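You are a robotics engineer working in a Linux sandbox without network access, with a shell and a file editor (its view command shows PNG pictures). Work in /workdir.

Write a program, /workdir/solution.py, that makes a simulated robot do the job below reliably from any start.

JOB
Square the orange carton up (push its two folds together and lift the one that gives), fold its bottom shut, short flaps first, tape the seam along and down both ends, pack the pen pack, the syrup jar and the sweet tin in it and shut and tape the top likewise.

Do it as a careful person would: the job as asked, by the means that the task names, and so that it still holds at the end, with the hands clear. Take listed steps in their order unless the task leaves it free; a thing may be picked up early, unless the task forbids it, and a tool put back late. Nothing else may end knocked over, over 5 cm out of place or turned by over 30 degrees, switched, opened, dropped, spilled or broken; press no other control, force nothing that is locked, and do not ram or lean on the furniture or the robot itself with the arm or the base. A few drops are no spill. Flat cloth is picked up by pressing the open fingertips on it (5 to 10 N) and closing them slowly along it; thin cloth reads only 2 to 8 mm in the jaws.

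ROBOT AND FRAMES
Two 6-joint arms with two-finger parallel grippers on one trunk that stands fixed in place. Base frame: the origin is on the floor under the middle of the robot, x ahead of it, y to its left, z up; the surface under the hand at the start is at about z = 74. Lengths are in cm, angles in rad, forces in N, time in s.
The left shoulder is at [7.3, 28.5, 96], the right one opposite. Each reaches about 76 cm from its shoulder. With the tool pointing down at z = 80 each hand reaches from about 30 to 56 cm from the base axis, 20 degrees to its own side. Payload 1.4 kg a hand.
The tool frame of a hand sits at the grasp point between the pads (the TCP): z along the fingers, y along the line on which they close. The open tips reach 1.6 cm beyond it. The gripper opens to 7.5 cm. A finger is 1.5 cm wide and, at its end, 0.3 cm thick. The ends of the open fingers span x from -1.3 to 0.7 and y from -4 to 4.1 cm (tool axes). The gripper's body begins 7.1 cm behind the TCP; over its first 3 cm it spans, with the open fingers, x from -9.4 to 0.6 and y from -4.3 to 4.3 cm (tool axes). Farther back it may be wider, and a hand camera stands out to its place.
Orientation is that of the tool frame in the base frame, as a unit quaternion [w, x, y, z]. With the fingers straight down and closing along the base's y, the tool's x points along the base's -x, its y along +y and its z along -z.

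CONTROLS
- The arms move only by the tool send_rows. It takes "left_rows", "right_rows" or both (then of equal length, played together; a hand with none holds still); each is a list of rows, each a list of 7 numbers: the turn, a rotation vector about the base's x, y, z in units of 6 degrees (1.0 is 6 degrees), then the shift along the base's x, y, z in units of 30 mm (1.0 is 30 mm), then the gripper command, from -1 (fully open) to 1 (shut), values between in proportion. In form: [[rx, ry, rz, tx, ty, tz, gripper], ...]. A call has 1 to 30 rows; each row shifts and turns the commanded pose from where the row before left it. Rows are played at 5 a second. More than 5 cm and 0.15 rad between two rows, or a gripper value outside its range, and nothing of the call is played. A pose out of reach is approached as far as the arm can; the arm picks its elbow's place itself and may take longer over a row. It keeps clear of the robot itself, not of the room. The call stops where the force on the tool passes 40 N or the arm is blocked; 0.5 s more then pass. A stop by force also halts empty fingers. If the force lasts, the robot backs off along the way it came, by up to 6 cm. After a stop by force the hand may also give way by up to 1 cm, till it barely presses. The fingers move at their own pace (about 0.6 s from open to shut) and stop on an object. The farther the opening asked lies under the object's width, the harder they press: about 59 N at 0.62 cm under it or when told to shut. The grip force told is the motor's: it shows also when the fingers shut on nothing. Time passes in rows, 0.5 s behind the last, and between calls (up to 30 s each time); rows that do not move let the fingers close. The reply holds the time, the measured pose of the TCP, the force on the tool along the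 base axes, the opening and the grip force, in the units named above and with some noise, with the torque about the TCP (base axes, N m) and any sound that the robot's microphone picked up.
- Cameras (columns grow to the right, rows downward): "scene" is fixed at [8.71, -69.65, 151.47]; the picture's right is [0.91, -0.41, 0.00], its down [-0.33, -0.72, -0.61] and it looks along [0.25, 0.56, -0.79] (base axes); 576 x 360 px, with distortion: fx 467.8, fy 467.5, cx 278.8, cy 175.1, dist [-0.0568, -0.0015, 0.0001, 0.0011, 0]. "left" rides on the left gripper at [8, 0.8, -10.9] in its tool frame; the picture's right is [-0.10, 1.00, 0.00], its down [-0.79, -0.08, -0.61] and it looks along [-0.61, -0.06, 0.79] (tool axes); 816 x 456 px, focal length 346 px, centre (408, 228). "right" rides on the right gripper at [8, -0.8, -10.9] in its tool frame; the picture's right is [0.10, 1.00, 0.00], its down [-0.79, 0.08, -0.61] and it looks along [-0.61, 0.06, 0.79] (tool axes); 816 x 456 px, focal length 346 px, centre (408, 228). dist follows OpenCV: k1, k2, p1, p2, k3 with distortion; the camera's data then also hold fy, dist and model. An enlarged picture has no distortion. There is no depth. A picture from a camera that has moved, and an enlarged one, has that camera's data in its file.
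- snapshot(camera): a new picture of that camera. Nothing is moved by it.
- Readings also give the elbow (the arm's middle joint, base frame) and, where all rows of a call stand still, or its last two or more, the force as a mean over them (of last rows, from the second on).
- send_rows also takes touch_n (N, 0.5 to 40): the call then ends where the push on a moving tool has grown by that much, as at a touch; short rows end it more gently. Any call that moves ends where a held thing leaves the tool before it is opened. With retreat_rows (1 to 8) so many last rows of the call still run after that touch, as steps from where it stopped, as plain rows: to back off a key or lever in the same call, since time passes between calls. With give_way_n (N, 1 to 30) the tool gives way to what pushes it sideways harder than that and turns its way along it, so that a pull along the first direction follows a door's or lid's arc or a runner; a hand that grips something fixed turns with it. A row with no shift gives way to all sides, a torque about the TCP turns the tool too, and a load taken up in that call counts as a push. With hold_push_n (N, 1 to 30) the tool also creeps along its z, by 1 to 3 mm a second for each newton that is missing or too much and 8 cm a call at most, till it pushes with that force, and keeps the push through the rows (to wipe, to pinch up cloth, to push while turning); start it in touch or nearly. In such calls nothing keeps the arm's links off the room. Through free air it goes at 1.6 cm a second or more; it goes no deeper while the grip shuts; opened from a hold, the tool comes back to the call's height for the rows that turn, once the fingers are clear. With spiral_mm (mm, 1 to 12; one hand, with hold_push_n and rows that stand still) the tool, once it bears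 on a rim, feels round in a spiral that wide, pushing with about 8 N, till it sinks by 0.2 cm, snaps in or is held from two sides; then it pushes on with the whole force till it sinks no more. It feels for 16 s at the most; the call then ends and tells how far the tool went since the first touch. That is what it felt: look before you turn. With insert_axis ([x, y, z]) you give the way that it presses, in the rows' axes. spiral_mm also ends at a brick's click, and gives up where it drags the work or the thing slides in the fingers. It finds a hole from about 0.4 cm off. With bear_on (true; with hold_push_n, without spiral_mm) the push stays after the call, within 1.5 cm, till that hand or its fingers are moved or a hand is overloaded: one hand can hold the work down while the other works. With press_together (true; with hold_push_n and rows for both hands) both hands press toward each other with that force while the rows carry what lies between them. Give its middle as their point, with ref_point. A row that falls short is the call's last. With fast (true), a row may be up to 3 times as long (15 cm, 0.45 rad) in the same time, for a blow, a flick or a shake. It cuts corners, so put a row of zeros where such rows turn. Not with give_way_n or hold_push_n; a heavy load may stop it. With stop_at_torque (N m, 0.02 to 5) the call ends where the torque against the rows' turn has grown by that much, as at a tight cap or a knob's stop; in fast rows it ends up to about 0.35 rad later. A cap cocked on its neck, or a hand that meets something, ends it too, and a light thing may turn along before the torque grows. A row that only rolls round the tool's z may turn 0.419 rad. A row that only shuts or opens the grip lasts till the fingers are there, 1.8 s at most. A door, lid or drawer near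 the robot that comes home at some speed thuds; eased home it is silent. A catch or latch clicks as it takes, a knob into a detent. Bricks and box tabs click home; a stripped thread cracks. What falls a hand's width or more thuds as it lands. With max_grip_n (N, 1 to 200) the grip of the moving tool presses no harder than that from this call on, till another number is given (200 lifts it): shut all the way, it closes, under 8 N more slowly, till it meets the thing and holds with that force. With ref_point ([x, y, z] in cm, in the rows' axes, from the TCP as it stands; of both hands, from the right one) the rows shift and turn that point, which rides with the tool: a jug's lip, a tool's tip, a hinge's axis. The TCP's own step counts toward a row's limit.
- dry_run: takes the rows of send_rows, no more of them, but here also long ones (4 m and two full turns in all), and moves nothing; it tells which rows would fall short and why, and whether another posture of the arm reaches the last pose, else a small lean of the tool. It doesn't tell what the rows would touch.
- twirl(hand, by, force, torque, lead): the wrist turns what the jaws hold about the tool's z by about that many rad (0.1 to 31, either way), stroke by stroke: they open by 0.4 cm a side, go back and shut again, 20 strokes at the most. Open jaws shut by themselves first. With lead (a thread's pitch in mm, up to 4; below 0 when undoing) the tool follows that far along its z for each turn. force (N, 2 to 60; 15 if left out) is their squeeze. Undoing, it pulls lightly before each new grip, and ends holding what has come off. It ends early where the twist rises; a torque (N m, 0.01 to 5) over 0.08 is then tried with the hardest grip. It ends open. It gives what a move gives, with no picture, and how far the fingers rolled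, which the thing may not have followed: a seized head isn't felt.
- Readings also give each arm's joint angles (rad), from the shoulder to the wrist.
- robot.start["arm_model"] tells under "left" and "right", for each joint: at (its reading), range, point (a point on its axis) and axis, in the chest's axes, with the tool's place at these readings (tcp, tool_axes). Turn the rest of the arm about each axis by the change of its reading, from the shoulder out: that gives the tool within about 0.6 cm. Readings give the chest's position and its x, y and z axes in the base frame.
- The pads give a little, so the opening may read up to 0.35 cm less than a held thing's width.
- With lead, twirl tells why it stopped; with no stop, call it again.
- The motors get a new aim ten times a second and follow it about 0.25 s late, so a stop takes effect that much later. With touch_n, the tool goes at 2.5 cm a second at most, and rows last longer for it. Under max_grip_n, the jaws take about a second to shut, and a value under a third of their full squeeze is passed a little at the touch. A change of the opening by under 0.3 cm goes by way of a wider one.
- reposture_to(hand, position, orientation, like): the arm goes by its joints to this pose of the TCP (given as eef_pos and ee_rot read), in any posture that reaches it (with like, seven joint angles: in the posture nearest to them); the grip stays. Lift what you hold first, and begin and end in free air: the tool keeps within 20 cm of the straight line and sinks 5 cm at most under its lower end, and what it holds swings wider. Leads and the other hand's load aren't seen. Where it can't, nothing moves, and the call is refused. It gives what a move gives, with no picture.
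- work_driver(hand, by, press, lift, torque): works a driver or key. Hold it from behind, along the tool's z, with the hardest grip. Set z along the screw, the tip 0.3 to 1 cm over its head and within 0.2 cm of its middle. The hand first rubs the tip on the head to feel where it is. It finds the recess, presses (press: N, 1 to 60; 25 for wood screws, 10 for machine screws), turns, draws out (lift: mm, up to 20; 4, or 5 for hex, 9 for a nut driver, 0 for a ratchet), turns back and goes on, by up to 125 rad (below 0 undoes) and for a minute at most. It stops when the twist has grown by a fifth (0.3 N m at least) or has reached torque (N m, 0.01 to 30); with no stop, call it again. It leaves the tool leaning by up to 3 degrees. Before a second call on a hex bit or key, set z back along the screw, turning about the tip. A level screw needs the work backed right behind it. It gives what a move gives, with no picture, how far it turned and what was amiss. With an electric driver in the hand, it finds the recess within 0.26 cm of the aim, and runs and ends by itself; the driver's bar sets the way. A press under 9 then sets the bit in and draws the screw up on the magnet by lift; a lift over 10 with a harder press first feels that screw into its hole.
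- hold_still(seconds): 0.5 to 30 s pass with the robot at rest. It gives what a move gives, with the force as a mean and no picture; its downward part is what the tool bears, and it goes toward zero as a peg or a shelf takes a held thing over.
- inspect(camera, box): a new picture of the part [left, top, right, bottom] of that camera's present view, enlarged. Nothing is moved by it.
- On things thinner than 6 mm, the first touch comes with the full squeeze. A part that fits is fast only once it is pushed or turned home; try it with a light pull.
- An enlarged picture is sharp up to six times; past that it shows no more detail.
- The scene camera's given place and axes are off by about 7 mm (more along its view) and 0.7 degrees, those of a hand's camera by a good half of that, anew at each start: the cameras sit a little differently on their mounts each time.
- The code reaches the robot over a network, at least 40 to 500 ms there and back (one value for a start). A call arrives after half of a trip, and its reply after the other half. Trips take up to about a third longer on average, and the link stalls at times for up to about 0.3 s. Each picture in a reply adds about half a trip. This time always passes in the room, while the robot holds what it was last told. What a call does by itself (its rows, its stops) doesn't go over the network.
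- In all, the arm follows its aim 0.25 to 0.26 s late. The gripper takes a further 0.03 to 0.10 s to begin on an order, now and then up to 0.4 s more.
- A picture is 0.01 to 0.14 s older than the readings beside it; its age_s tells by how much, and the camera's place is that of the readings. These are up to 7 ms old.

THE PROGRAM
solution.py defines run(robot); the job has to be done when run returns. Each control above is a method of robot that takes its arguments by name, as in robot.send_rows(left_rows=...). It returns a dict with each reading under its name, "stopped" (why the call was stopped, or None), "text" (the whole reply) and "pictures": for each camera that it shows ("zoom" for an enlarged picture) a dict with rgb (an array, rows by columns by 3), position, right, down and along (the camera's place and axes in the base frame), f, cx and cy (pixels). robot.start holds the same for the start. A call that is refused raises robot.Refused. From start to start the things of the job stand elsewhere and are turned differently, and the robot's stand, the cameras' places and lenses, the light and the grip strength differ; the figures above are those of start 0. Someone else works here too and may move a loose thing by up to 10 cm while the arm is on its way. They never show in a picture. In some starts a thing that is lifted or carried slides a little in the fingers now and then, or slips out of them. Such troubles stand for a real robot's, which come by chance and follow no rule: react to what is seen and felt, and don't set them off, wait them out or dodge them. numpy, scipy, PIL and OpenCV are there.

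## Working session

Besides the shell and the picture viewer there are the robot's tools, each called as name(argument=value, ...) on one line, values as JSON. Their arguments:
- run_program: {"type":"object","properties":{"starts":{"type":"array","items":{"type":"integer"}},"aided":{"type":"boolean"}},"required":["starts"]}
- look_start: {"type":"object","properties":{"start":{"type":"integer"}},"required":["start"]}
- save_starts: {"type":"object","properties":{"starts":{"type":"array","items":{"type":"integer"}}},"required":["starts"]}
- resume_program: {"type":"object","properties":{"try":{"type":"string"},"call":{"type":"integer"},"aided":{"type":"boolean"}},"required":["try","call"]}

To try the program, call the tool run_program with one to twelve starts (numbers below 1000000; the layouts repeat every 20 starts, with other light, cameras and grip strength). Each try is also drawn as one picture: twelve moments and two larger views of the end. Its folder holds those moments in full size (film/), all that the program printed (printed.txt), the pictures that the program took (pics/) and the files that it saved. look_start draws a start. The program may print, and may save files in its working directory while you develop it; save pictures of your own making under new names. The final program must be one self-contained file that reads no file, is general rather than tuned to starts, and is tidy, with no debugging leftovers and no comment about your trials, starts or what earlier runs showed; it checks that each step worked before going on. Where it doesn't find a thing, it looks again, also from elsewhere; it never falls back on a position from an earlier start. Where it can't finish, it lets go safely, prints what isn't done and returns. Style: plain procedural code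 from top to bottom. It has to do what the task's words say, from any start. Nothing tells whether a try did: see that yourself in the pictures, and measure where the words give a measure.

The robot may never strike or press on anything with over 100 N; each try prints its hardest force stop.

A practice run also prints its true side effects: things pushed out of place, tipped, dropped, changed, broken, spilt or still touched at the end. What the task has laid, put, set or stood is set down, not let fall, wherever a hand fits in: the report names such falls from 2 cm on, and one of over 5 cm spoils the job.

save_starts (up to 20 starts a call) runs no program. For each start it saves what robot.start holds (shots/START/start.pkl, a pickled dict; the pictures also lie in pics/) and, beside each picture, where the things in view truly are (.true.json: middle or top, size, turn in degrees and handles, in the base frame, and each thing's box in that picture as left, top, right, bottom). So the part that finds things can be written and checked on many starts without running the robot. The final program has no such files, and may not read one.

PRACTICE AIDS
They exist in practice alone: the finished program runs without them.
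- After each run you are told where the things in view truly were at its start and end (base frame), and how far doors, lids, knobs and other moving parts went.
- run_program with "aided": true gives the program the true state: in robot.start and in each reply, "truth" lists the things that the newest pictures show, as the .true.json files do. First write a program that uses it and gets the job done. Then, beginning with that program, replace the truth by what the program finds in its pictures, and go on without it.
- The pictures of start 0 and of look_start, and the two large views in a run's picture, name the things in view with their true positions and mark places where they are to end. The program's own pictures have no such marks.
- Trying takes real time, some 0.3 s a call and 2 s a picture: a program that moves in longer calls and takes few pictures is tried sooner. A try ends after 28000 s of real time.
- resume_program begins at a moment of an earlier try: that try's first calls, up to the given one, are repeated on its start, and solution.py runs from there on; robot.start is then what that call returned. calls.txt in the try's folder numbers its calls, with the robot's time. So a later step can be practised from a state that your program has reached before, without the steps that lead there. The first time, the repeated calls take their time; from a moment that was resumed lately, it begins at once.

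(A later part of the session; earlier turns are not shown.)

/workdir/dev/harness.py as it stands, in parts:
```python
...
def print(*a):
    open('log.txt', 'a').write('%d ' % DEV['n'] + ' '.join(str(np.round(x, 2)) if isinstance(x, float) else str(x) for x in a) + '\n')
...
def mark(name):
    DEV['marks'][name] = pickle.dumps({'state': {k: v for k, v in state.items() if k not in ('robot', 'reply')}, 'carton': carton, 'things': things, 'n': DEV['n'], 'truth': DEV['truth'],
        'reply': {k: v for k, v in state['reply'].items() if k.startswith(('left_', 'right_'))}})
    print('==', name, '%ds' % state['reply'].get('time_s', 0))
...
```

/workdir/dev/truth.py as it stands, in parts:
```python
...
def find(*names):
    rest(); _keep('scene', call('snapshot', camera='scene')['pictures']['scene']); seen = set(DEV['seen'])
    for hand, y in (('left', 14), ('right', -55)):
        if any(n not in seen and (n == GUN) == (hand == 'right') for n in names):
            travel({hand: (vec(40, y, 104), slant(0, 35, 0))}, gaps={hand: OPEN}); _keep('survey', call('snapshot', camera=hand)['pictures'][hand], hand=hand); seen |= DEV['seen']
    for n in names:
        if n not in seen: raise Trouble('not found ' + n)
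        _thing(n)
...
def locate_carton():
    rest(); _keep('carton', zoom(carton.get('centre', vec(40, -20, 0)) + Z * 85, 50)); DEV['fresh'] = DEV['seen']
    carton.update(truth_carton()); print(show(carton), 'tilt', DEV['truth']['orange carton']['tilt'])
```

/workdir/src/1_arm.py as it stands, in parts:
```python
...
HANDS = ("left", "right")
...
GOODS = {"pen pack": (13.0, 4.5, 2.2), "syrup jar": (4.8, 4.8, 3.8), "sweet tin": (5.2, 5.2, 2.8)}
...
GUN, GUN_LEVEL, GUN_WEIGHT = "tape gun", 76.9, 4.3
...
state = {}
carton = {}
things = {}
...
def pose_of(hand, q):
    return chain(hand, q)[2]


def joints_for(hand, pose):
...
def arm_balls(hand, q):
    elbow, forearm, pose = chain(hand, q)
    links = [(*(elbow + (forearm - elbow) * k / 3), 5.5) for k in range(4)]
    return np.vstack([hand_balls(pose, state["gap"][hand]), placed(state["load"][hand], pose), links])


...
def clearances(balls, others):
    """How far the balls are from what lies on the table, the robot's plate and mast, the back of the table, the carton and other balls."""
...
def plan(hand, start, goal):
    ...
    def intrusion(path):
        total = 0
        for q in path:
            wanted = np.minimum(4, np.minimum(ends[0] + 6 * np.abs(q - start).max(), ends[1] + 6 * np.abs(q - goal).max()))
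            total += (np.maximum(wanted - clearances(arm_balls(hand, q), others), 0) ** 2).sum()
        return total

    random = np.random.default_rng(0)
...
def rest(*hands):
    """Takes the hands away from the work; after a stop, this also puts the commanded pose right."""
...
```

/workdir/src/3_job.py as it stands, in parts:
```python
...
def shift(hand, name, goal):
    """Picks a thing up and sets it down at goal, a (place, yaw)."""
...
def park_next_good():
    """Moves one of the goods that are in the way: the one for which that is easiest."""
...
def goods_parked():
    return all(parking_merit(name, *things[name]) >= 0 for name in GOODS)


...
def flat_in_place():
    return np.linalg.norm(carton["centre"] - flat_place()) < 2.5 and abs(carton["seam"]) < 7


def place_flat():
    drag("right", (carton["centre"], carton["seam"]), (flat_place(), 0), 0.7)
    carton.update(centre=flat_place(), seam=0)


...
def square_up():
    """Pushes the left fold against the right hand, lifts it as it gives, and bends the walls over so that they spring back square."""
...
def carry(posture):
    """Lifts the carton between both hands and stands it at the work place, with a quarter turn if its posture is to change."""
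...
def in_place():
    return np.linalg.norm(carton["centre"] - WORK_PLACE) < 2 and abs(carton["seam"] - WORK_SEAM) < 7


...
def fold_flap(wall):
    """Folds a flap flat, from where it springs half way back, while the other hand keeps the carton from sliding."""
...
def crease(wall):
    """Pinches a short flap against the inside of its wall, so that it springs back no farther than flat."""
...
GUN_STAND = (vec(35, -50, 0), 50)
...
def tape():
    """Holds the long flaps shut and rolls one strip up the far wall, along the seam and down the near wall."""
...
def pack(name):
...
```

```bash
cd /workdir && cat src/3_job.py
```

```text
# ---------------------------------------------------------------- picking things up

def outline(name, place, yaw):
    """Balls that cover a loose thing lying at a place."""
    if name == GUN:
        balls = [(x, 0, 0, 2) for x in (-8, -4, 0)] + [(*GUN_ROLL, 6), (16, -2, 0, 3), (*GUN_ROLLER, 3)]
        return placed(np.array(balls, float), (place + Z * GUN_LEVEL, turn(Z, yaw)))
    length, width, height = GOODS[name]
    balls = [(x * (length - width) / 2, 0, height - 2, width / 2 + 0.3) for x in (-1, 0, 1)]
    return placed(np.array(balls), (place + Z * TABLE, turn(Z, yaw)))


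def neighbours(name):
    return np.vstack([np.zeros((0, 4))] + [outline(other, *things[other]) for other in things if other != name])


def grip_pose(name, place, yaw, lean, roll=0):
    """The pose that grips a thing on the table across the heading yaw, leant forwards by lean and sideways by roll."""
    axes = turn(heading(yaw), roll) @ slant(yaw, lean, yaw)
    if name == GUN:
        return place + Z * GUN_LEVEL, axes
    height = max(GOODS[name][2] - 1.6, 1.2) + 1.2 * abs(sin(roll))
    return place + Z * (TABLE + height) - axes[:, 2] * 1.0, axes


def grip_merit(hand, name, pose):
    """Above 0 if the hand can come down to this pose and clears the other things; more is better, up to 1."""
    reach = min(leeway(hand, pose), leeway(hand, shifted(pose, Z * 7)))
    return min(1, reach * 6, ball_gap(hand_balls(pose, OPEN), neighbours(name)) + 0.3)


def grip_yaws(hand, name, place, yaw):
    """The headings across which a thing can be gripped."""
    if name == GUN:
        return [yaw]
    if name == "pen pack":
        return [yaw, yaw + 180]
    return bearing(place - shoulder(hand)) + vec(0, 20, -20, 40, -40, 60, -60, 80, -80)


def best_grip(hand, name, place, yaw, lean, roll=0):
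    """The merit and the heading of the best grip at this lean."""
    merits = [(grip_merit(hand, name, grip_pose(name, place, way, lean, roll)), way) for way in grip_yaws(hand, name, place, yaw)]
    return max(merits, key=lambda pair: pair[0])


def take(hand, name, choose):
    """Grips a thing where it is seen from close by; choose(place, yaw) gives the pose that grips it."""
    for _ in range(5):
        pose = choose(*things[name])
        travel({hand: shifted(pose, Z * (6 if name == GUN else 4.5))}, gaps={hand: OPEN})
        place, yaw = things[name]
        if not look_closely(hand, name):
            find(name)
        elif np.linalg.norm(things[name][0] - place) < 1.2 and abs(wrap(things[name][1] - yaw, 180)) < 12:
            break
    else:
        raise Trouble(f"the {name} is not where it was seen")
    swivel = turn(Z, wrap(things[name][1] - yaw, 180))
    pose = things[name][0] + swivel @ (pose[0] - place), swivel @ pose[1]
    move({hand: shifted(pose, Z * 3.5)}, {hand: shifted(pose, Z * 1.5)}, pace=1.5)
    lag = np.clip(state["pose"][hand][0] - measured(hand)[0], -0.6, 0.6)
    move({hand: shifted(pose, lag)}, pace=1)
    set_fingers(hand, 0, max_grip_n=200 if name == GUN else 30)
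    width = 2.3 if name == GUN else GOODS[name][1]
    if abs(opening(hand) - width + 0.2) > 0.7:
        raise Trouble(f"the fingers missed the {name}")
    balls = outline(name, *things[name])
    state["load"][hand] = np.c_[(balls[:, :3] - pose[0]) @ pose[1], balls[:, 3]]
    return pose


def let_go(hand, gap=OPEN):
    set_fingers(hand, gap, max_grip_n=200)
    state["load"][hand] = np.zeros((0, 4))


def carrying(hand, name, pose):
    """A step to a pose that allows for the weight of the gun, if that is what the hand holds."""
    if name != GUN:
        return {hand: pose}
    return {hand: loaded(hand, pose, (Z * GUN_WEIGHT, placed(state["load"][hand], pose)[2:5, :3].mean(axis=0)))}


def lower(hand, name, pose):
    """Sets a held thing down on the table, lets it go and lifts the hand."""
    travel(carrying(hand, name, shifted(pose, Z * 6)))
    move(carrying(hand, name, shifted(pose, Z)), {hand: shifted(pose, Z * -0.5)}, pace=1)
    let_go(hand)
    move({hand: shifted(pose, Z * 7)})


def shift_grip(hand, name, place, yaw, goal):
    """The merit of the best way to move a thing to goal, and the poses in which it is picked up and set down."""
    best = (-99, None, None)
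    for lean, roll in itertools.product(range(0, 46, 5), (0, 6, -6, 12, -12)):
        here, there = best_grip(hand, name, place, yaw, lean, roll), best_grip(hand, name, *goal, lean)
        merit = min(here[0], there[0]) * (1 - lean / 150 - abs(roll) / 20)
        if merit > best[0]:
            best = (merit, grip_pose(name, place, here[1], lean, roll), grip_pose(name, goal[0], there[1], lean))
    return best


def shift(hand, name, goal):
    """Picks a thing up and sets it down at goal, a (place, yaw)."""
    poses = []

    def choose(place, yaw):
        poses[:] = shift_grip(hand, name, place, yaw, goal)[1:]
        return poses[0]

    pose = take(hand, name, choose)
    move(carrying(hand, name, pose), carrying(hand, name, shifted(pose, Z * 6)))
    lower(hand, name, poses[1])
    things[name] = goal


def drag(hand, start, end, height, lean=0):
    """Slides a flat thing over the table under the open fingertips, from one (place, yaw) to another."""
    def touch(share, rise, force):
        place, yaw = (a + (b - a) * share for a, b in zip(start, end))
        return pushing(hand, place + Z * (TABLE + height + rise), slant(yaw, lean, yaw), force)

    friction = unit(end[0] - start[0] + Y * 1e-3) * 2
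    travel(touch(0, 5, Z * 0), gaps={hand: OPEN})
    move(touch(0, 0, Z * 0), touch(0, 0, Z * -5), pace=1)
    move(*[touch(share, 0, friction - Z * 5) for share in np.linspace(0, 1, 9)], touch(1, 0, Z * -3), touch(1, 5, Z * 0), pace=1.2)


# ---------------------------------------------------------------- making room

# For each good: how far the hand leans when it packs it, and where it goes along and across the carton.
PACKING = {"pen pack": (6, 1.2, -2.9), "sweet tin": (24, 4.6, 3.0), "syrup jar": (-3, -0.7, 2.8)}


def parking_merit(name, place, yaw):
    """Above 0 if a good that lies here is clear of the work and of the others, and can be picked up for packing."""
    balls = outline(name, place, yaw)
    return min((box_gap(balls, WORK_PLACE + Z * TABLE, vec(11, 8, 9), turn(Z, WORK_SEAM)) - 3.5) / 2,
               (box_gap(balls, vec(37, -10, TABLE), vec(17, 18, 9)) - 3) / 2,
               (box_gap(balls, vec(39, 10, TABLE), vec(6, 4, 9)) - 1) / 2,
               (ball_gap(balls, neighbours(name)) - 0.5) / 2,
               best_grip("left", name, place, yaw, PACKING[name][0])[0])


def parking_place(name):
    """The best free (place, yaw) on the left of the work, and its merit."""
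    limit = max([20.5] + [things[good][0][1] for good in GOODS])
    yaws = (0, -30, -60) if name == "pen pack" else (0,)
    goals = [(vec(x, y, 0), yaw) for x in np.arange(27.5 + GOODS[name][0] / 2, 59, 2) for y in np.arange(limit, 12, -2) for yaw in yaws]
    merits = [parking_merit(name, *goal) - 0.005 * abs(goal[0][0] - 31 - PACKING[name][0] * 1.1) for goal in goals]
    return goals[np.argmax(merits)], max(merits)


def park_next_good():
    """Moves one of the goods that are in the way: the one for which that is easiest."""
    choices = []
    for name in GOODS:
        if parking_merit(name, *things[name]) < 0:
            goal, merit = parking_place(name)
            choices.append((min(merit, shift_grip("left", name, *things[name], goal)[0], 0.3), name, goal))
    _, name, goal = max(choices, key=lambda choice: choice[0])
    shift("left", name, goal)


def goods_parked():
    return all(parking_merit(name, *things[name]) >= 0 for name in GOODS)


def flat_place():
    return vec(np.clip(carton["centre"][0] - 1, 33, 39), -10, 0)


def flat_in_place():
    return np.linalg.norm(carton["centre"] - flat_place()) < 2.5 and abs(carton["seam"]) < 7


def place_flat():
    drag("right", (carton["centre"], carton["seam"]), (flat_place(), 0), 0.7)
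    carton.update(centre=flat_place(), seam=0)


# ---------------------------------------------------------------- squaring and turning the carton

def spot(along, across, height):
    """A point given from the middle of the carton: along its seam, to the left of it, and over the floor."""
    return carton["centre"] + turn(Z, carton["seam"]) @ vec(along, across, height)


def tool(way, lean, yaw):
    """slant() with its headings given from the carton's seam."""
    return slant(carton["seam"] + way, lean, carton["seam"] + yaw)


def square_up():
    """Pushes the left fold against the right hand, lifts it as it gives, and bends the walls over so that they spring back square."""
    across = heading(carton["seam"] + 90)

    def stop(force, rise=-0.2, slide=0, lean=40):
        weight = 2 + 0.4 * force if rise < 0 else 0
        return pushing("right", spot(0, slide - 19, TABLE + rise), tool(90, lean, 0), across * 0.6 * force - Z * weight)

    def poke(out, height, force=0):
        return pushing("left", spot(0, 18 + out, height), tool(-90, 40, 0), across * -force)

    travel({**stop(0, 4), **poke(1.5, TABLE + 4)}, gaps={"left": 0, "right": 0.75})
    move({**stop(0, 1), **poke(1.5, TABLE + 1)}, {**stop(2), **poke(1.5, TABLE - 0.7)}, pace=1)
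    table = fingertip("left")[2]
    height = table + 0.3
    for out in (1.3, 1.0, 0.6, 0):
        move(poke(out, height), pace=1)
        height += 0.8 * (table + 0.15 - fingertip("left")[2])
    move(*[{**stop(force), **poke(-0.7, height, force)} for force in (0, 2, 4, 6)], pace=0.5)
    if (fingertip("left") - fingertip("right")) @ across < 35.5:
        raise Trouble("a fingertip rode over the carton's fold")
    hinge = (fingertip("left") - carton["centre"]) @ across - 21

    def fold(angle, force, slide=0, radius=21):
        point = spot(0, slide + hinge + radius * cos(angle), TABLE + 0.6 + radius * sin(angle))
        return pushing("left", point, tool(-90 + angle / 8, 40 + angle / 20, 0), unit(spot(0, slide - 19, TABLE) - point) * force)

    move(*[{**stop(force), **fold(angle, force)} for angle, force in ((10, 7), (10, 11), (10, 15), (10, 18), (10, 18), (20, 15), (30, 10))], pace=0.6)
    if np.linalg.norm(fingertip("left") - fingertip("right")) < 33.5:
        raise Trouble("the fold slipped off the fingertips")
    move(*[{**stop(force), **fold(angle, force)} for angle, force in ((45, 8), (60, 6), (75, 4))], {**stop(2, 2.2), **fold(75, 3)}, pace=0.8)
    move({**stop(3, 2.2, 14, 50), **fold(75, 3, 14)}, {**stop(3, 2.2, 13.6, 55), **fold(90, 4, 14)}, {**stop(2, 2.2, 13, 55), **fold(110, 4, 14)}, pace=1)
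    move(stop(0, 5, 6, 50), stop(0, 12, 0, 45))
    move(*[fold(angle, 3, 14) for angle in (122, 135, 139, 139, 125, 110, 95)], fold(80, 0, 14), fold(70, 0, 14, 24), pace=1)
    carton.update(posture="tube", centre=spot(0, hinge + 7, 0))


def clamp(middle, seam, roll, spread, force):
    """A step that presses the long walls between two fingertips of the right hand and the shut left hand as a pivot."""
    along, across = heading(seam), heading(seam + 90)
    right = turn(across, roll) @ turn(along, 58) @ down(seam + 90)
    point = middle - across * (7.9 + spread)
    return {"right": loaded("right", (point - right @ vec(-0.5, 0, TIP), right), (across * force, point)),
            **pushing("left", middle + across * (7.9 + spread), slant(seam - 65, 48, seam), across * -force)}


def carry(posture):
    """Lifts the carton between both hands and stands it at the work place, with a quarter turn if its posture is to change."""
    half = {"tube": 10.85, "inverted": 13.1, "on end": 10.85, "upright": 9.5}
    turning = posture != carton["posture"]
    before = 9.5 if posture == "on end" else half[carton["posture"]]
    start, seam = carton["centre"], carton["seam"]

    def hold(share, rise, spread=0, force=6):
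        angle = 90 * share * turning
        middle = start + (WORK_PLACE - start) * share + Z * (TABLE + rise + before * cos(angle) + half[posture] * sin(angle))
        return clamp(middle, seam + (WORK_SEAM - seam) * share, angle - 32 * turning, spread, force)

    travel(hold(0, 0, 4, 0), gaps={"left": 0, "right": 6})
    move(hold(0, 0, 0, 0), hold(0, 0), pace=1)
    if abs((fingertip("left") - fingertip("right")) @ heading(seam + 90) - 16) > 1.3:
        raise Trouble("the hands did not close on the carton")
    move(*[hold(share, 1.5) for share in np.linspace(0, 1, 11)])
    move(hold(1, -0.4), hold(1, -0.4, 0, 0), hold(1, 0, 4, 0), pace=0.8)
    carton.update(posture=posture, centre=WORK_PLACE, seam=WORK_SEAM)
    if turning:
        carton.update(dict.fromkeys(WALLS, 0))


def in_place():
    return np.linalg.norm(carton["centre"] - WORK_PLACE) < 2 and abs(carton["seam"] - WORK_SEAM) < 7


# ---------------------------------------------------------------- folding the flaps

# For each wall: the wall opposite, the hand that works on it, and that hand's attitude as tool() takes it.
FOLDING = {"far": ("near", "right", (70, 42, 80)), "near": ("far", "left", (-30, 38, -65)),
           "left": ("right", "left", (-55, 48, 10)), "right": ("left", "right", (90, 42, 0))}


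def on_flap(wall, angle, radius, force=0):
    """A step that puts the shut fingers on the outside of a flap that is folded in by an angle."""
    way, distance, drop = WALLS[wall]
    _, hand, attitude = FOLDING[wall]
    out = heading(carton["seam"] + way)
    point = spot(0, 0, RIM[carton["posture"]] + drop + radius * cos(angle)) + out * (distance - radius * sin(angle))
    return pushing(hand, point, tool(*attitude), (out * cos(angle) + Z * sin(angle)) * -force)


def on_wall(wall, away, force=0):
    """A step that puts the shut fingers against a wall, just under its flap."""
    way, distance, drop = WALLS[wall]
    _, hand, attitude = FOLDING[wall]
    out = heading(carton["seam"] + way)
    return pushing(hand, spot(0, 0, RIM[carton["posture"]] + drop - 1.5) + out * (distance + 0.4 + away), tool(*attitude), out * -force)


def fold_flap(wall):
    """Folds a flap flat, from where it springs half way back, while the other hand keeps the carton from sliding."""
    opposite = FOLDING[wall][0]
    force = 4 if wall in ("far", "near") else 6
    travel({**on_wall(opposite, 3.5), **on_flap(wall, -30, 7.5)}, gaps={"left": 0, "right": 0})
    move({**on_wall(opposite, 0), **on_flap(wall, -5, 6.2)},
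         *[{**on_wall(opposite, 0, force * cos(angle)), **on_flap(wall, angle, 6, force)} for angle in (3, 25, 45, 70, 90)], pace=1)
    move({**on_wall(opposite, 3.5), **on_flap(wall, 60, 6)}, on_flap(wall, 30, 6.5), on_flap(wall, -15, 8.5))


def crease(wall):
    """Pinches a short flap against the inside of its wall, so that it springs back no farther than flat."""
    hand = FOLDING[wall][1]
    end, side = (1 if wall == "far" else -1), SIDE[hand]
    along, across = heading(carton["seam"]), heading(carton["seam"] + 90)
    hinge = spot(10.6 * end, 2 * side, RIM[carton["posture"]] - 0.35)

    def inner_finger(inward, rise, force=0, gap=OPEN):
        axes = turn(across, -10 if wall == "far" else 3) @ tool(-90 * side, 22 + 1.6 * max(rise - 1, 0), -90 * side)
        point = hinge - along * end * inward + Z * rise
        return {hand: loaded(hand, tip_at(point + axes[:, 1] * side * end * gap / 2, axes), (Z * -force, point))}

    travel(inner_finger(3.5, 9.5), gaps={hand: OPEN})
    move(*[inner_finger(*at) for at in ((3.5, 5.5), (3.8, 3.3, 1), (4.7, 1.8, 4), (5, 0, 5), (4.7, -2, 5), (4.2, -3.5, 5))], pace=1)
    gaps = list(np.linspace(OPEN, 1, 12)) + [1, 1]
    try:
        move(*[inner_finger(min(gap - 0.3, 4.2), -3.5, 3, gap) for gap in gaps], gaps={hand: gaps}, max_grip_n=25)
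    except Trouble as trouble:
        if "left the tool" not in str(trouble):
            raise
        move(*[inner_finger(0.7, -3.5, 3, 1)] * 5, gaps={hand: 1})
    gaps = np.linspace(1, OPEN, 7)
    move(*[inner_finger(min(gap - 0.3, 5), -3.3, 1, gap) for gap in gaps], gaps={hand: gaps}, max_grip_n=200)
    move(inner_finger(6, 0), inner_finger(6, 3), inner_finger(4, 9.5))


# ---------------------------------------------------------------- taping

# Where the gun is laid so that the right hand can grip it either way round.
GUN_STAND = (vec(35, -50, 0), 50)
GUN_GRIP = turn(Y, -15) @ down(180)


def taping_grip(place, yaw):
    return place + Z * GUN_LEVEL, turn(Z, yaw) @ GUN_GRIP


def roller(along, rise, tilt, push=0, press=0):
    """A step that holds the gun's roller over the seam, its handle tilted towards the robot; it pushes along the seam and presses down."""
    axes = turn(Z, carton["seam"]) @ turn(Y, -tilt) @ np.column_stack([-Z, X, -Y])
    point = spot(along, 0, RIM[carton["posture"]] + 0.45 + rise)
    grip = point - axes @ state["roller"]
    force = heading(carton["seam"]) * push - Z * press
    return {"right": loaded("right", (grip, axes @ GUN_GRIP), (Z * GUN_WEIGHT, grip + axes @ GUN_MASS), (force, point))}


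def roller_now():
    """Where the readings put the roller: along the seam, across it and over the carton's top."""
    position, axes = measured("right")
    return (position + axes @ GUN_GRIP.T @ state["roller"] - spot(0, 0, RIM[carton["posture"]] + 0.45)) @ turn(Z, carton["seam"])


def hold_long_flaps():
    top = RIM[carton["posture"]]
    profile = ((7, 0, 7.5), (5, 0, 7.5), (4, 2, 7.5), (3.5, 5, 6.8), (3, 8, 6.2), (2, 10, 5.5), (1, 12, 5), (0.3, 14, 5), (0.3, 18, 5))
    travel({"left": tip_at(spot(-5, 0, top + 9.5), tool(0, 36, 0))}, gaps={"left": OPEN})
    move(*[pushing("left", spot(-5, 0, top + rise), tool(0, 30, 0), Z * -force) for rise, force, _ in profile],
         gaps={"left": [gap for _, _, gap in profile]})
    if abs(fingertip("left")[2] - top - 0.4) > 1.2:
        raise Trouble("the long flaps do not lie flat")


def tape():
    """Holds the long flaps shut and rolls one strip up the far wall, along the seam and down the near wall."""
    top = RIM[carton["posture"]] + 0.45
    pose = take("right", GUN, taping_grip)
    state["roller"] = GUN_ROLLER.copy()
    hold_long_flaps()
    move(carrying("right", GUN, pose), carrying("right", GUN, shifted(pose, Z * 10)))
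    travel(roller(15, 5, 8))
    state["heard"] = ""
    move(roller(14, 0, 8), roller(14, -5.5, 8), roller(11.85, -5.5, 8), roller(11.85, -5.5, 8, -6.5), pace=1)
    print("far wall", roller_now())
    move(roller(11.85, -0.9, 8, -6.5), pace=0.6)
    move(roller(11.85, -0.7, 8, -1), roller(11.85, 2.7, 8), roller(9, 2.7, 8), roller(9, 1.2, 8), roller(9, 1.2, 8, 0, 7), pace=1)
    print("top", roller_now(), state["heard"])
    move(roller(6, 1.2, 8, -0.5, 7), pace=0.6)
    move(*[{"left": tip_at(spot(along, across, top + rise), tool(0, 30, 0))} for along, across, rise in ((-5, 0, 0), (-5.5, 1, 2), (-7, 8, 2.5))])
    move(*[pushing("left", spot(1, across, top + rise), tool(-60, 50, 15), Z * -force) for across, rise, force in ((8, 3, 0), (5.7, 1.5, 0), (5.7, 0, 0), (5.7, 0, 18))],
         gaps={"left": 0})
    move(roller(0, 1.2, 10, -0.5, 7), roller(-9.3, 1.2, 20, -0.5, 7), pace=0.8)
    print("top end", roller_now(), state["heard"])
    move(roller(-9.3, 1.2, 20, 0, 3), roller(-9.3, 1.2, 48, 0, 2), roller(-10, 2.2, 48), roller(-12.8, 2, 48), roller(-13, -1.5, 48), pace=1.5)
    move(roller(-11.85, -1.5, 48, 2), roller(-11.85, -1.5, 48, 6), pace=1)
    print("near", roller_now(), state["heard"])
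    move(roller(-11.85, -6.3, 48, 6), pace=0.6)
    print("near end", roller_now(), state["heard"])
    move(roller(-11.85, -6.3, 48), roller(-14.5, -6, 35), roller(-17, -5, 15), roller(-17, 8, 12))
    print("off", state["heard"])
    move({"left": tip_at(spot(1, 5.7, top), tool(-60, 50, 15))}, {"left": tip_at(spot(1, 11, top + 4), tool(-60, 50, 15))})
    rest("left")
    lower("right", GUN, taping_grip(*GUN_STAND))
    things[GUN] = GUN_STAND
    carton.update(left=90, right=90)


# ---------------------------------------------------------------- packing

def pack(name):
    lean, along, across = PACKING[name]
    pose = take("left", name, lambda place, yaw: grip_pose(name, place, best_grip("left", name, place, yaw, lean)[1], lean))
    move({"left": shifted(pose, Z * 7)})

    def inside(rise, more_lean=0, forward=0, side=1):
        return {"left": shifted(grip_pose(name, spot(along + forward, across * side, 0), carton["seam"], lean + more_lean, 4 * np.sign(across) * side), Z * (0.7 + rise))}

    way_in = [inside(22, max(28 - lean, 0), 6 - along, 0), inside(14, max(15 - lean, 0), max(4 - along, 1), 0), inside(8, 0, 1, 0), inside(5, 0, 0, 0.6), inside(3.5)]
    travel(way_in[0])
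    for step in way_in[1:]:
        move(step, pace=1.2)
        call("snapshot", camera="scene")
    move(inside(-0.5), pace=0.8)
    call("snapshot", camera="left")
    let_go("left", GOODS[name][1] + 1)
    move(*way_in[::-1], pace=1.5)
    del things[name]
```

```bash
cd /workdir && cat dev/truth.py dev/harness.py mk lg sheet dev/mock.py
```

```text
def begin(robot):
    state.update(robot=robot, reply=robot.start, heard="", adrift=set(), load={hand: np.zeros((0, 4)) for hand in HANDS})
    state["pose"] = {hand: measured(hand) for hand in HANDS}
    state["gap"] = dict.fromkeys(HANDS, OPEN)
    state["scene"] = {key: value for key, value in robot.start["pictures"]["scene"].items() if key != "rgb"}
    state["rest"] = {hand: rest_pose(hand, vec(*state["scene"]["position"])) for hand in HANDS}
def _thing(name):
    t = DEV['truth'][name]; c = vec(*t['centre'][:2], 0)
    things[name] = (c + turn(Z, t['yaw']) @ vec(-5.5, -2, 0), t['yaw']) if name == GUN else (c, t['yaw'] if name == 'pen pack' else 0)
def _keep(kind, pic, **kw):
    DEV['looks'].append(dict(kind=kind, n=DEV['n'], pic={**pic, 'rgb': cv2.imencode('.png', pic['rgb'])[1]}, carton=dict(carton), things=dict(things), truth=dict(DEV['truth']), seen=set(DEV['seen']), pose={h: measured(h) for h in HANDS}, gap={h: opening(h) for h in HANDS}, **kw))
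def look_closely(hand, name):
    _keep('close', call('snapshot', camera=hand)['pictures'][hand], hand=hand, name=name)
    if name in DEV['seen']: _thing(name)
    return name in DEV['seen']
def find(*names):
    rest(); _keep('scene', call('snapshot', camera='scene')['pictures']['scene']); seen = set(DEV['seen'])
    for hand, y in (('left', 14), ('right', -55)):
        if any(n not in seen and (n == GUN) == (hand == 'right') for n in names):
            travel({hand: (vec(40, y, 104), slant(0, 35, 0))}, gaps={hand: OPEN}); _keep('survey', call('snapshot', camera=hand)['pictures'][hand], hand=hand); seen |= DEV['seen']
    for n in names:
        if n not in seen: raise Trouble('not found ' + n)
        _thing(n)
def zoom(p, size):
    c = state['scene']; q = np.array([c['right'], c['down'], c['along']]) @ (p - c['position']); u, v = q[:2] / q[2] * c['f'] + [c['cx'], c['cy']]; w = min(180, size * c['f'] / q[2] / 2)
    u = np.clip(u, w * 1.6, 576 - w * 1.6); v = np.clip(v, w, 360 - w)
    return call('inspect', camera='scene', box=[int(u - w * 1.6), int(v - w), int(u + w * 1.6), int(v + w)])['pictures']['zoom']
def locate_carton():
    rest(); _keep('carton', zoom(carton.get('centre', vec(40, -20, 0)) + Z * 85, 50)); DEV['fresh'] = DEV['seen']
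    carton.update(truth_carton()); print(show(carton), 'tilt', DEV['truth']['orange carton']['tilt'])

# ================================================================ development harness
import base64, pickle, builtins, traceback
np.set_printoptions(precision=1, suppress=True, linewidth=200)
DEV = {'n': 0, 'truth': {}, 'seen': set(), 'log': [], 'looks': [], 'marks': {}}
def print(*a):
    open('log.txt', 'a').write('%d ' % DEV['n'] + ' '.join(str(np.round(x, 2)) if isinstance(x, float) else str(x) for x in a) + '\n')
def _note(r):
    if r.get('truth'):
        DEV['seen'] = set()
        for t in r['truth']:
            n = t['name'].replace('orange carton ', '').replace('red ', ''); DEV['truth'][n] = t; DEV['seen'].add(n)
_call = call
def call(control, **a):
    DEV['n'] += 1
    r = _call(control, **a); _note(r)
    DEV['log'].append({'n': DEV['n'], 'control': control, 'by': [f.name for f in traceback.extract_stack()[-7:-1]], **{k: v for k, v in r.items() if k not in ('pictures', 'text')}})
    odd = {k: v for k, v in r.items() if v and not k.startswith(('left_', 'right_', 'time', 'chest', 'text', 'pictures', 'truth', 'stops so', 'left joints', 'right joints')) and not (k == 'heard' and set(v.split(', ')) <= {'rip'})}
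    if odd: print('  !', DEV['log'][-1]['by'][-4:], str(odd)[:230])
    return r
def truth_carton():
    T = DEV['truth']; p = carton['posture']; a = vec(*T['orange carton']['centre']); yaw = T['orange carton']['yaw']; out = {}
    P = lambda n: vec(*T[n]['centre'])
    if p == 'flat':
        return {'centre': (a + heading(yaw) * 7.5) * (1, 1, 0), 'seam': wrap(yaw + 90)}
    c = (a + P('back wall')) / 2 if {'orange carton', 'back wall'} <= DEV['fresh'] else (P('left wall') + P('right wall')) / 2
    if p in ('tube', 'on end'):
        seam = wrap(yaw + 90, 180)
        if p == 'on end': c = c - heading(seam) * 3.5
    else:
        seam = wrap(yaw, 180); k = ' bottom flap' if p == 'inverted' else ' top flap'
        out = {w: T[n + k]['now'] for w, n in zip(('left', 'right', 'far', 'near'), ('front', 'back') + (('left', 'right') if p == 'inverted' else ('right', 'left')))}
    return {'centre': c * (1, 1, 0), 'seam': seam, 'shear': T['back wall']['now'] - 90, **out}
def show(c): return ' '.join(f"{k}={v[:2] if k == 'centre' else v if isinstance(v, str) else round(float(v))}" for k, v in c.items())
def mark(name):
    DEV['marks'][name] = pickle.dumps({'state': {k: v for k, v in state.items() if k not in ('robot', 'reply')}, 'carton': carton, 'things': things, 'n': DEV['n'], 'truth': DEV['truth'],
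        'reply': {k: v for k, v in state['reply'].items() if k.startswith(('left_', 'right_'))}})
    print('==', name, '%ds' % state['reply'].get('time_s', 0))
def run(robot):
    try:
        if RESUME:
            d = pickle.loads(base64.b64decode(RESUME)); state.update(d['state'], robot=robot, reply=d['reply']); carton.update(d['carton']); things.update(d['things']); DEV.update(n=d['n'], truth=d['truth'])
        else:
            _note(robot.start); begin(robot)
        experiment()
    except Exception as e:
        print('EXC', repr(e), [f'{f.name}:{f.lineno}' for f in traceback.extract_tb(e.__traceback__)][1:])
    finally:
        pickle.dump({k: DEV[k] for k in ('log', 'looks', 'marks')}, open('log.pkl', 'wb'))
#!/usr/bin/env python3
# mk [rundir mark]: experiment() from stdin -> solution.py
import sys,glob,pickle,base64,ast,os
res=''
if len(sys.argv)>2:
    m=pickle.load(open(glob.glob('/workdir/runs/%s*/log.pkl'%sys.argv[1])[0],'rb'))['marks'][sys.argv[2]]
    res=base64.b64encode(m).decode();print('resume at call',pickle.loads(m)['n'])
fs=sorted(glob.glob('/workdir/src/*.py'))+['/workdir/dev/harness.py']+(['/workdir/dev/truth.py'] if os.environ.get('TRUTH','1')=='1' else [])
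s=''.join(open(f).read() for f in fs)+'\nRESUME=%r\n'%res+sys.stdin.read()
ast.parse(s);open('/workdir/solution.py','w').write(s)
#!/bin/bash
cd /workdir; n=${1:-$(ls runs | sort -n | tail -1 | cut -d_ -f1)}
for d in runs/${n}*; do echo "#### $d"; cat $d/log.txt; tail -n 4 $d/printed.txt; done; date
#!/usr/bin/env python3
import sys,glob,os
from PIL import Image,ImageDraw
# sheet [run-prefix|-] [cols] [from] [to] [scale] [filter]
a=sys.argv[1:]+[None]*6
d=sorted(glob.glob('/workdir/runs/*'),key=lambda s:int(os.path.basename(s).split('_')[0]))
d=d[-1] if a[0] in(None,'-') else [x for x in d if int(os.path.basename(x).split('_')[0])==int(a[0])][0]
cols=int(a[1] or 3);fs=[f for f in sorted(glob.glob(d+'/pics/*.png')) if not os.path.basename(f).startswith('000') and (a[5] or '') in os.path.basename(f)]
fs=fs[int(a[2] or 0):int(a[3] or 999)];sc=float(a[4] or 1);w,h=int(576*sc),int(360*sc)
W=Image.new('RGB',(w*cols,h*((len(fs)+cols-1)//cols)))
for k,f in enumerate(fs):
    i=Image.open(f).convert('RGB');i=i.resize((w,int(i.height*w/i.width)),Image.LANCZOS);ImageDraw.Draw(i).text((3,3),os.path.basename(f)[:-4],fill=(0,255,255));W.paste(i,(k%cols*w,k//cols*h))
W.save('/workdir/v/a.png');print(d,len(fs))
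import sys,time,os;sys.path.insert(0,'/workdir');os.chdir('/tmp')
import solution as S
from solution import *
import builtins;print=builtins.print;S.print=lambda*a:None
M={}
def play(paths,**o):
    for i in range(max(map(len,paths.values()))):
        for h,p in paths.items(): state['pose'][h],state['gap'][h]=p[i]
        B={h:arm_balls(h,joints_for(h,state['pose'][h])) for h in HANDS}
        for h in paths:
            c=clearances(B[h],B[HANDS[h=='left']]);tr='travel' in [f.name for f in traceback.extract_stack()]
            v=np.r_[leeway(h,state['pose'][h])*10,c[0]+4,c[1],(state['pose'][h][0]+state['pose'][h][1]@vec(-4.6,0,-17.4))[0],c[3],c[4] if tr else 99,c[5]+1]
            M[h]=np.minimum(M.get(h,99),v)
        M['rows']=M.get('rows',0)+1
S.play=play;S.measured=lambda h:state['pose'][h];S.call=lambda*a,**k:None;S.look_closely=lambda*a:True
class Soft(Exception):
    pass
state.update(heard='',adrift=set(),load={h:np.zeros((0,4)) for h in HANDS},gap=dict.fromkeys(HANDS,OPEN))
state['rest']={h:rest_pose(h,vec(8,-70,151)) for h in HANDS};state['pose']=dict(state['rest'])
def t(name,f,*a):
    M.clear();t0=time.time()
    try: f(*a);rest()
    except Trouble as e: print('  TROUBLE',e,[f'{f.name}:{f.lineno}' for f in traceback.extract_tb(e.__traceback__)][1:]);state['pose']=dict(state['rest'])
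    print('%-12s'%name,'%.1fs'%(time.time()-t0),M.get('rows'),*[f'{h[0]}{M[h]}' for h in HANDS if h in M])
if __name__=='__main__':
    print('leeway*10 table plate wristx leaflet carton(travel) other')
    for x in(33,39):
        carton.update(posture='flat',centre=vec(x,-10,0),seam=0)
        S.fingertip=lambda h:vec(x,-10.5+18.5*SIDE[h],74.3);t('square',square_up)
        S.fingertip=lambda h:heading(carton['seam']+90)*8*SIDE[h];t('upend',carry,'inverted')
    for p in('inverted','upright'):
        S.fingertip=lambda h:heading(carton['seam']+90)*8*SIDE[h]
        if p=='upright':
            t('turn',carry,'on end');t('turn',carry,'upright')
            things.update({'pen pack':(vec(42,20,0),0),'syrup jar':(vec(30,20,0),0),'sweet tin':(vec(55,18,0),0)})
            for n in PACKING: S.opening=lambda h:GOODS[n][1];print(parking_merit(n,*things[n]));t(n,pack,n)
        t('carry',carry,p)
        for w in WALLS: t('fold '+w,fold_flap,w)
        for w in('far','near'): t('crease '+w,crease,w)
        S.opening=lambda h:2.2;things[GUN]=(vec(40,-60,0),0);t('gun',shift,'right',GUN,GUN_STAND)
        S.fingertip=lambda h:Z*RIM[p];t('tape',tape)
```

View /workdir/start0/pics/000_scene.png

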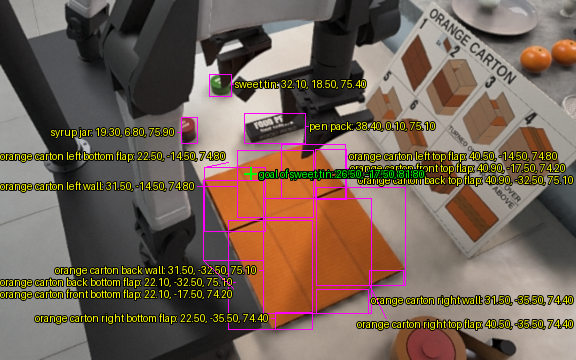

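```bash
cd /workdir && python3 - <<'E'
import re
s=open('src/1_arm.py').read()
s=s.replace("""            total += (np.maximum(wanted - clearances(arm_balls(hand, q), others), 0) ** 2).sum()
""","""            total += (np.maximum(wanted - clearances(arm_balls(hand, q), others), 0) ** 2).sum()
            total += 50 * (np.abs(joints_for(hand, pose_of(hand, q)) - q).max() > 0.01)
""")
open('src/1_arm.py','w').write(s)
s=open('dev/mock.py').read()
s=s.replace("state['pose']=dict(state['rest'])\n    print","state['pose']=dict(state['rest']);state['load']={h:np.zeros((0,4)) for h in HANDS}\n    print")
open('dev/mock.py','w').write(s)
E
./mk <<'E'
def experiment(): pass
E
python3 dev/mock.py
```

```text
leeway*10 table plate wristx leaflet carton(travel) other
square       0.2s 204 l[ 3.4 -1.   5.1 15.2 13.5  3.1 14.5] r[ 3.4 -1.2  5.3  6.7 12.6  2.7 16.7]
upend        0.3s 141 l[ 3.4 10.5  4.3 15.2 11.9  2.6 12.3] r[ 2.4  8.2  5.8  6.7 15.8  3.1 12.3]
square       0.2s 208 l[ 3.4 -1.  11.  15.2  8.8  3.1 14.4] r[ 3.4 -1.7  9.1  6.7  7.3  2.7 16.5]
upend        0.2s 138 l[ 3.4 10.5 10.3 15.2 11.9  2.6 12. ] r[ 2.6  8.2 10.2  6.7 15.8  3.1 12. ]
carry        0.6s 111 l[ 3.4 12.4 13.6 15.2 11.9  3.6 11.3] r[ 3.4  9.9  7.5  6.7 18.7  4.1 11.3]
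fold far     0.3s 116 l[ 3.4 16.6  6.4 15.2 29.1  3.   7.6] r[ 3.4 15.7 11.5  6.7 15.9  1.4  7.6]
fold near    0.2s 126 l[ 3.4 16.1 12.9 15.2 25.8  2.   7.5] r[ 3.4 15.7 11.5  6.7 11.1 -3.4  7.5]
fold left    0.4s 101 l[ 3.4 15.5 13.6 15.2 17.7  3.2  9. ] r[ 3.4 16.2  8.6  6.7 22.8  3.4  9. ]
fold right   0.3s 109 l[ 3.4 16.8 13.6 15.2 15.7  3.3  9.7] r[ 3.4 15.1  5.1  6.7 21.8  3.2  9.7]
crease far   0.2s 93 r[ 3.4 12.8 11.5  6.7 11.5  1.4 30.6]
crease near  0.1s 81 l[ 0.  13.4 11.  15.2 23.6  1.5 23.2]
gun          0.1s 92 r[ 3.4 -3.6  8.2  6.7 -2.5 23.  32.9]
tape         0.8s 377 l[ 3.4 10.8  5.7 15.2 13.2  1.8  4.4] r[ 3.  -3.6  4.7  4.   2.2  3.5  4. ]
turn         0.5s 129 l[ 3.4  9.2 13.6 15.2 10.   3.6 10.7] r[ 1.3  6.8  0.8  6.7 14.3  4.1 10.7]
turn         0.4s 134 l[ 3.4  8.8 13.6 15.2  9.9  3.6 10.8] r[ 1.4  5.7  2.1  6.7 12.9  4.1 10.8]
1
pen pack     0.1s 104 l[ 2.7 -2.1 13.6 15.2  8.3 -0.2 22.6]
1
sweet tin    0.1s 108 l[ 3.4 -1.8 13.6 15.2  1.2  1.6 22.9]
0.834849548192869
syrup jar    0.1s 102 l[ 1.  -0.6  6.  15.2  9.5  0.4 23.1]
carry        0.5s 134 l[ 3.4  8.8 13.6 15.2  9.9  3.6 11.1] r[ 3.4  6.3  5.2  6.7 15.7  4.1 11.1]
fold far     0.3s 106 l[ 3.4  9.4  3.6 15.2 24.9  3.1  7.4] r[ 3.4  8.6 11.5  6.7 11.6  1.4  7.4]
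fold near    0.2s 132 l[ 3.4  9.   7.1 15.2 22.   2.   7.6] r[ 3.4  8.4 11.5  6.7  6.7 -3.4  7.6]
fold left    0.3s 102 l[ 3.4  8.4 13.6 15.2 13.8  3.2  8.9] r[ 3.4  9.7  6.9  6.7 18.3  3.4  8.9]
fold right   0.3s 113 l[ 3.4  9.6 13.6 15.2 11.8  3.3  9.9] r[ 3.4  8.1  3.7  6.7 17.8  3.2  9.9]
crease far   0.2s 94 r[ 3.4  5.7 11.5  6.7  7.5  1.4 31.1]
crease near  0.1s 79 l[ 2.8  6.3 10.6 15.2 19.7  1.5 24.4]
gun          0.1s 92 r[ 3.4 -3.6  8.2  6.7 -2.5 23.1 32.9]
tape         0.5s 342 l[ 3.4  3.9  2.7 15.2 10.   1.8  3.9] r[ 3.4 -3.6 -0.4  4.   2.   3.9  3.8]
```

```bash
cd /workdir && cat > dev/exp_full.py <<'E'
def s_survey():
    carton['posture']='flat'
    find(*GOODS, GUN); locate_carton(); state['home']=things[GUN]
    print({n:(p[:2],round(y)) for n,(p,y) in things.items()})
def s_park():
    for _ in range(5):
        if goods_parked(): break
        park_next_good(); print({n:(p[:2],round(y)) for n,(p,y) in things.items()})
    find(*GOODS); print({n:(p[:2],round(y)) for n,(p,y) in things.items()})
def s_flat():
    locate_carton()
    for _ in range(3):
        if flat_in_place(): break
        place_flat(); locate_carton()
def s_square(): square_up(); locate_carton()
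def s_upend(): carry('inverted'); locate_carton()
def replace():
    if not in_place(): carry(carton['posture']); locate_carton()
def s_short(): replace(); fold_flap('far'); fold_flap('near'); locate_carton()
def s_crease(): crease('far'); locate_carton(); crease('near'); locate_carton()
def s_long(): fold_flap('left'); fold_flap('right'); locate_carton(); replace()
def s_gun(): shift('right',GUN,GUN_STAND)
def s_tape(): tape(); locate_carton()
def s_turn(): carry('on end'); locate_carton(); carry('upright'); locate_carton()
def s_pack():
    for n in ('pen pack','syrup jar','sweet tin'): pack(n)
    locate_carton()
def s_home(): shift('right',GUN,state['home']); rest()
STEPS=[('survey',s_survey),('park',s_park),('flat',s_flat),('square',s_square),('upend',s_upend),('short',s_short),('crease',s_crease),('long',s_long),('gun',s_gun),('tape',s_tape),('turn',s_turn),('pack',s_pack),('short2',s_short),('crease2',s_crease),('long2',s_long),('tape2',s_tape),('home',s_home)]
def steps(a='survey',b='home'):
    n=[k for k,_ in STEPS]
    for k,f in STEPS[n.index(a):n.index(b)+1]:
        mark(k); f()
    mark('end')
E
(cat dev/exp_full.py; echo "def experiment(): steps()") | ./mk
```

```text
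(no output)
```

run_program(starts=[18], aided=true)

```text
start 18: the program ran to its end; ended at 291 s after 99 calls; force stops 0; side effects: kit carton is still touched; kit carton back is still touched; picture: runs/051_start18/film.png
truly, at the start (base frame, cm): orange carton middle [33.8, -3.1, 74.2], turned -76.0 degrees; pen pack middle [52.5, 2.1, 75.1], turned -57.0 degrees; orange carton inside top [29.0, -4.3, 81.8], turned -76.0 degrees; syrup jar middle [55.7, 31.8, 75.9], turned -92.0 degrees; sweet tin middle [44.6, 18.7, 75.4], turned 117.0 degrees; orange carton back wall middle [37.5, -17.7, 75.1], turned to 178.0 degrees (shut 90.0, open 0.0); orange carton back bottom flap middle [28.4, -20.0, 75.1], turned to 0.0 degrees (shut 90.0, open 0.0); orange carton front bottom flap middle [24.7, -5.4, 74.2], turned to 0.0 degrees (shut 90.0, open 0.0); orange carton left wall middle [33.1, -0.2, 74.8], turned to 2.0 degrees (shut 90.0, open 0.0); orange carton left bottom flap middle [24.3, -2.4, 74.8], turned to 0.0 degrees (shut 90.0, open 0.0); orange carton right wall middle [38.2, -20.6, 74.4], turned to 2.0 degrees (shut 90.0, open 0.0); orange carton right bottom flap middle [29.5, -22.8, 74.4], turned to -0.0 degrees (shut 90.0, open 0.0); orange carton back top flap middle [46.6, -15.4, 75.1], turned to 0.0 degrees (shut 90.0, open 0.0); orange carton front top flap middle [42.9, -0.8, 74.2], turned to 0.0 degrees (shut 90.0, open 0.0); orange carton left top flap middle [41.8, 2.0, 74.8], turned to 0.0 degrees (shut 90.0, open 0.0); orange carton right top flap middle [46.9, -18.4, 74.4], turned to -0.0 degrees (shut 90.0, open 0.0)
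truly, at the end (base frame, cm): orange carton middle [49.1, 7.2, 87.2], turned 166.0 degrees; pen pack middle [38.2, 31.8, 75.1], turned -1.0 degrees; syrup jar middle [55.7, 31.8, 75.9], turned -92.0 degrees; orange carton back wall middle [38.7, -4.1, 87.3], turned to 119.9 degrees (shut 90.0, open 0.0); orange carton front bottom flap middle [49.2, 7.5, 96.6], turned to -4.1 degrees (shut 90.0, open 0.0); orange carton back bottom flap middle [38.8, -3.9, 96.7], turned to 1.4 degrees (shut 90.0, open 0.0); orange carton back top flap middle [38.6, -4.2, 77.9], turned to -0.4 degrees (shut 90.0, open 0.0); orange carton front top flap middle [49.0, 7.1, 77.8], turned to 1.2 degrees (shut 90.0, open 0.0); orange carton right wall middle [33.5, 4.1, 87.3], turned to 60.1 degrees (shut 90.0, open 0.0); orange carton left wall middle [54.2, -1.0, 87.2], turned to 60.1 degrees (shut 90.0, open 0.0); orange carton left bottom flap middle [53.7, -0.4, 96.1], turned to 12.4 degrees (shut 90.0, open 0.0); orange carton right bottom flap middle [33.5, 4.3, 96.3], turned to -1.2 degrees (shut 90.0, open 0.0); orange carton right top flap middle [33.5, 4.1, 78.3], turned to 0.0 degrees (shut 90.0, open 0.0); orange carton left top flap middle [54.2, -1.1, 78.2], turned to -0.7 degrees (shut 90.0, open 0.0); leaflet middle [76.0, -16.7, 87.3], turned -92.0 degrees; red tape gun middle [40.1, -46.3, 76.9], turned 9.0 degrees
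truly, parts that move: orange carton back wall turns from 90 (shut) to 0 (open) degrees: 178 at the start, 63.8 to 178 on the way, 119.9 at the end; orange carton back bottom flap turns from 90 (shut) to 0 (open) degrees: 0 at the start, -4.9 to 1.5 on the way, 1.4 at the end; orange carton front bottom flap turns from 90 (shut) to 0 (open) degrees: 0 at the start, -13.3 to 0.2 on the way, -4.1 at the end; orange carton left wall turns from 90 (shut) to 0 (open) degrees: 2 at the start, 2 to 116.2 on the way, 60.1 at the end; orange carton left bottom flap turns from 90 (shut) to 0 (open) degrees: 0 at the start, 0 to 41.2 on the way, 12.4 at the end; orange carton right wall turns from 90 (shut) to 0 (open) degrees: 2 at the start, 2 to 116.2 on the way, 60.1 at the end; orange carton right bottom flap turns from 90 (shut) to 0 (open) degrees: -0 at the start, -5 to 8.4 on the way, -1.2 at the end; orange carton back top flap turns from 90 (shut) to 0 (open) degrees: 0 at the start, -2.9 to 2.7 on the way, -0.4 at the end
```

```bash
cd /workdir && ./lg
```

```text
#### runs/051_start18
0 == survey 0s
4 posture=flat centre=[ 35.6 -10.4] seam=14 tilt 0
4 {'pen pack': (array([52.5,  2.1]), -57), 'syrup jar': (array([55.7, 31.8]), 0), 'sweet tin': (array([44.6, 18.7]), 0), 'tape gun': (array([ 35. , -49.1]), 9)}
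4 == park 6s
15 {'pen pack': (array([38. , 31.8]), 0), 'syrup jar': (array([55.7, 31.8]), 0), 'sweet tin': (array([44.6, 18.7]), 0), 'tape gun': (array([ 35. , -49.1]), 9)}
17 {'pen pack': (array([38.2, 31.8]), -1), 'syrup jar': (array([55.7, 31.8]), 0), 'sweet tin': (array([44.6, 18.7]), 0), 'tape gun': (array([ 35. , -49.1]), 9)}
17 == flat 34s
18 posture=flat centre=[ 35.6 -10.4] seam=14 tilt 0
23 posture=flat centre=[ 35.6 -10.4] seam=14 tilt 0
28 posture=flat centre=[ 35.6 -10.4] seam=14 tilt 0
33 posture=flat centre=[ 35.5 -10.3] seam=14 tilt 0
33 == square 78s
50 posture=tube centre=[33.2 -2.9] seam=14 shear=10 tilt 80
50 == upend 130s
58 posture=inverted centre=[40.3  1.1] seam=-25 shear=-2 far=0 near=1 left=0 right=0 tilt 90
58 == short 160s
69 posture=inverted centre=[39.1 -3.1] seam=1 shear=27 far=13 near=1 left=-4 right=-1 tilt 90
69 == crease 196s
78 posture=inverted centre=[40.  -1.2] seam=-16 shear=8 far=18 near=1 left=-3 right=0 tilt 90
85 posture=inverted centre=[41.1 -1.2] seam=-13 shear=2 far=18 near=-1 left=-3 right=0 tilt 90
85 == long 247s
96 posture=inverted centre=[44.   1.6] seam=-17 shear=26 far=12 near=-1 left=-3 right=2 tilt 90
99 EXC Trouble('the hands did not close on the carton') ['experiment:896', 'steps:894', 's_long:882', 'replace:879', 'carry:617']
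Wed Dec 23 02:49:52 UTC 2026
```

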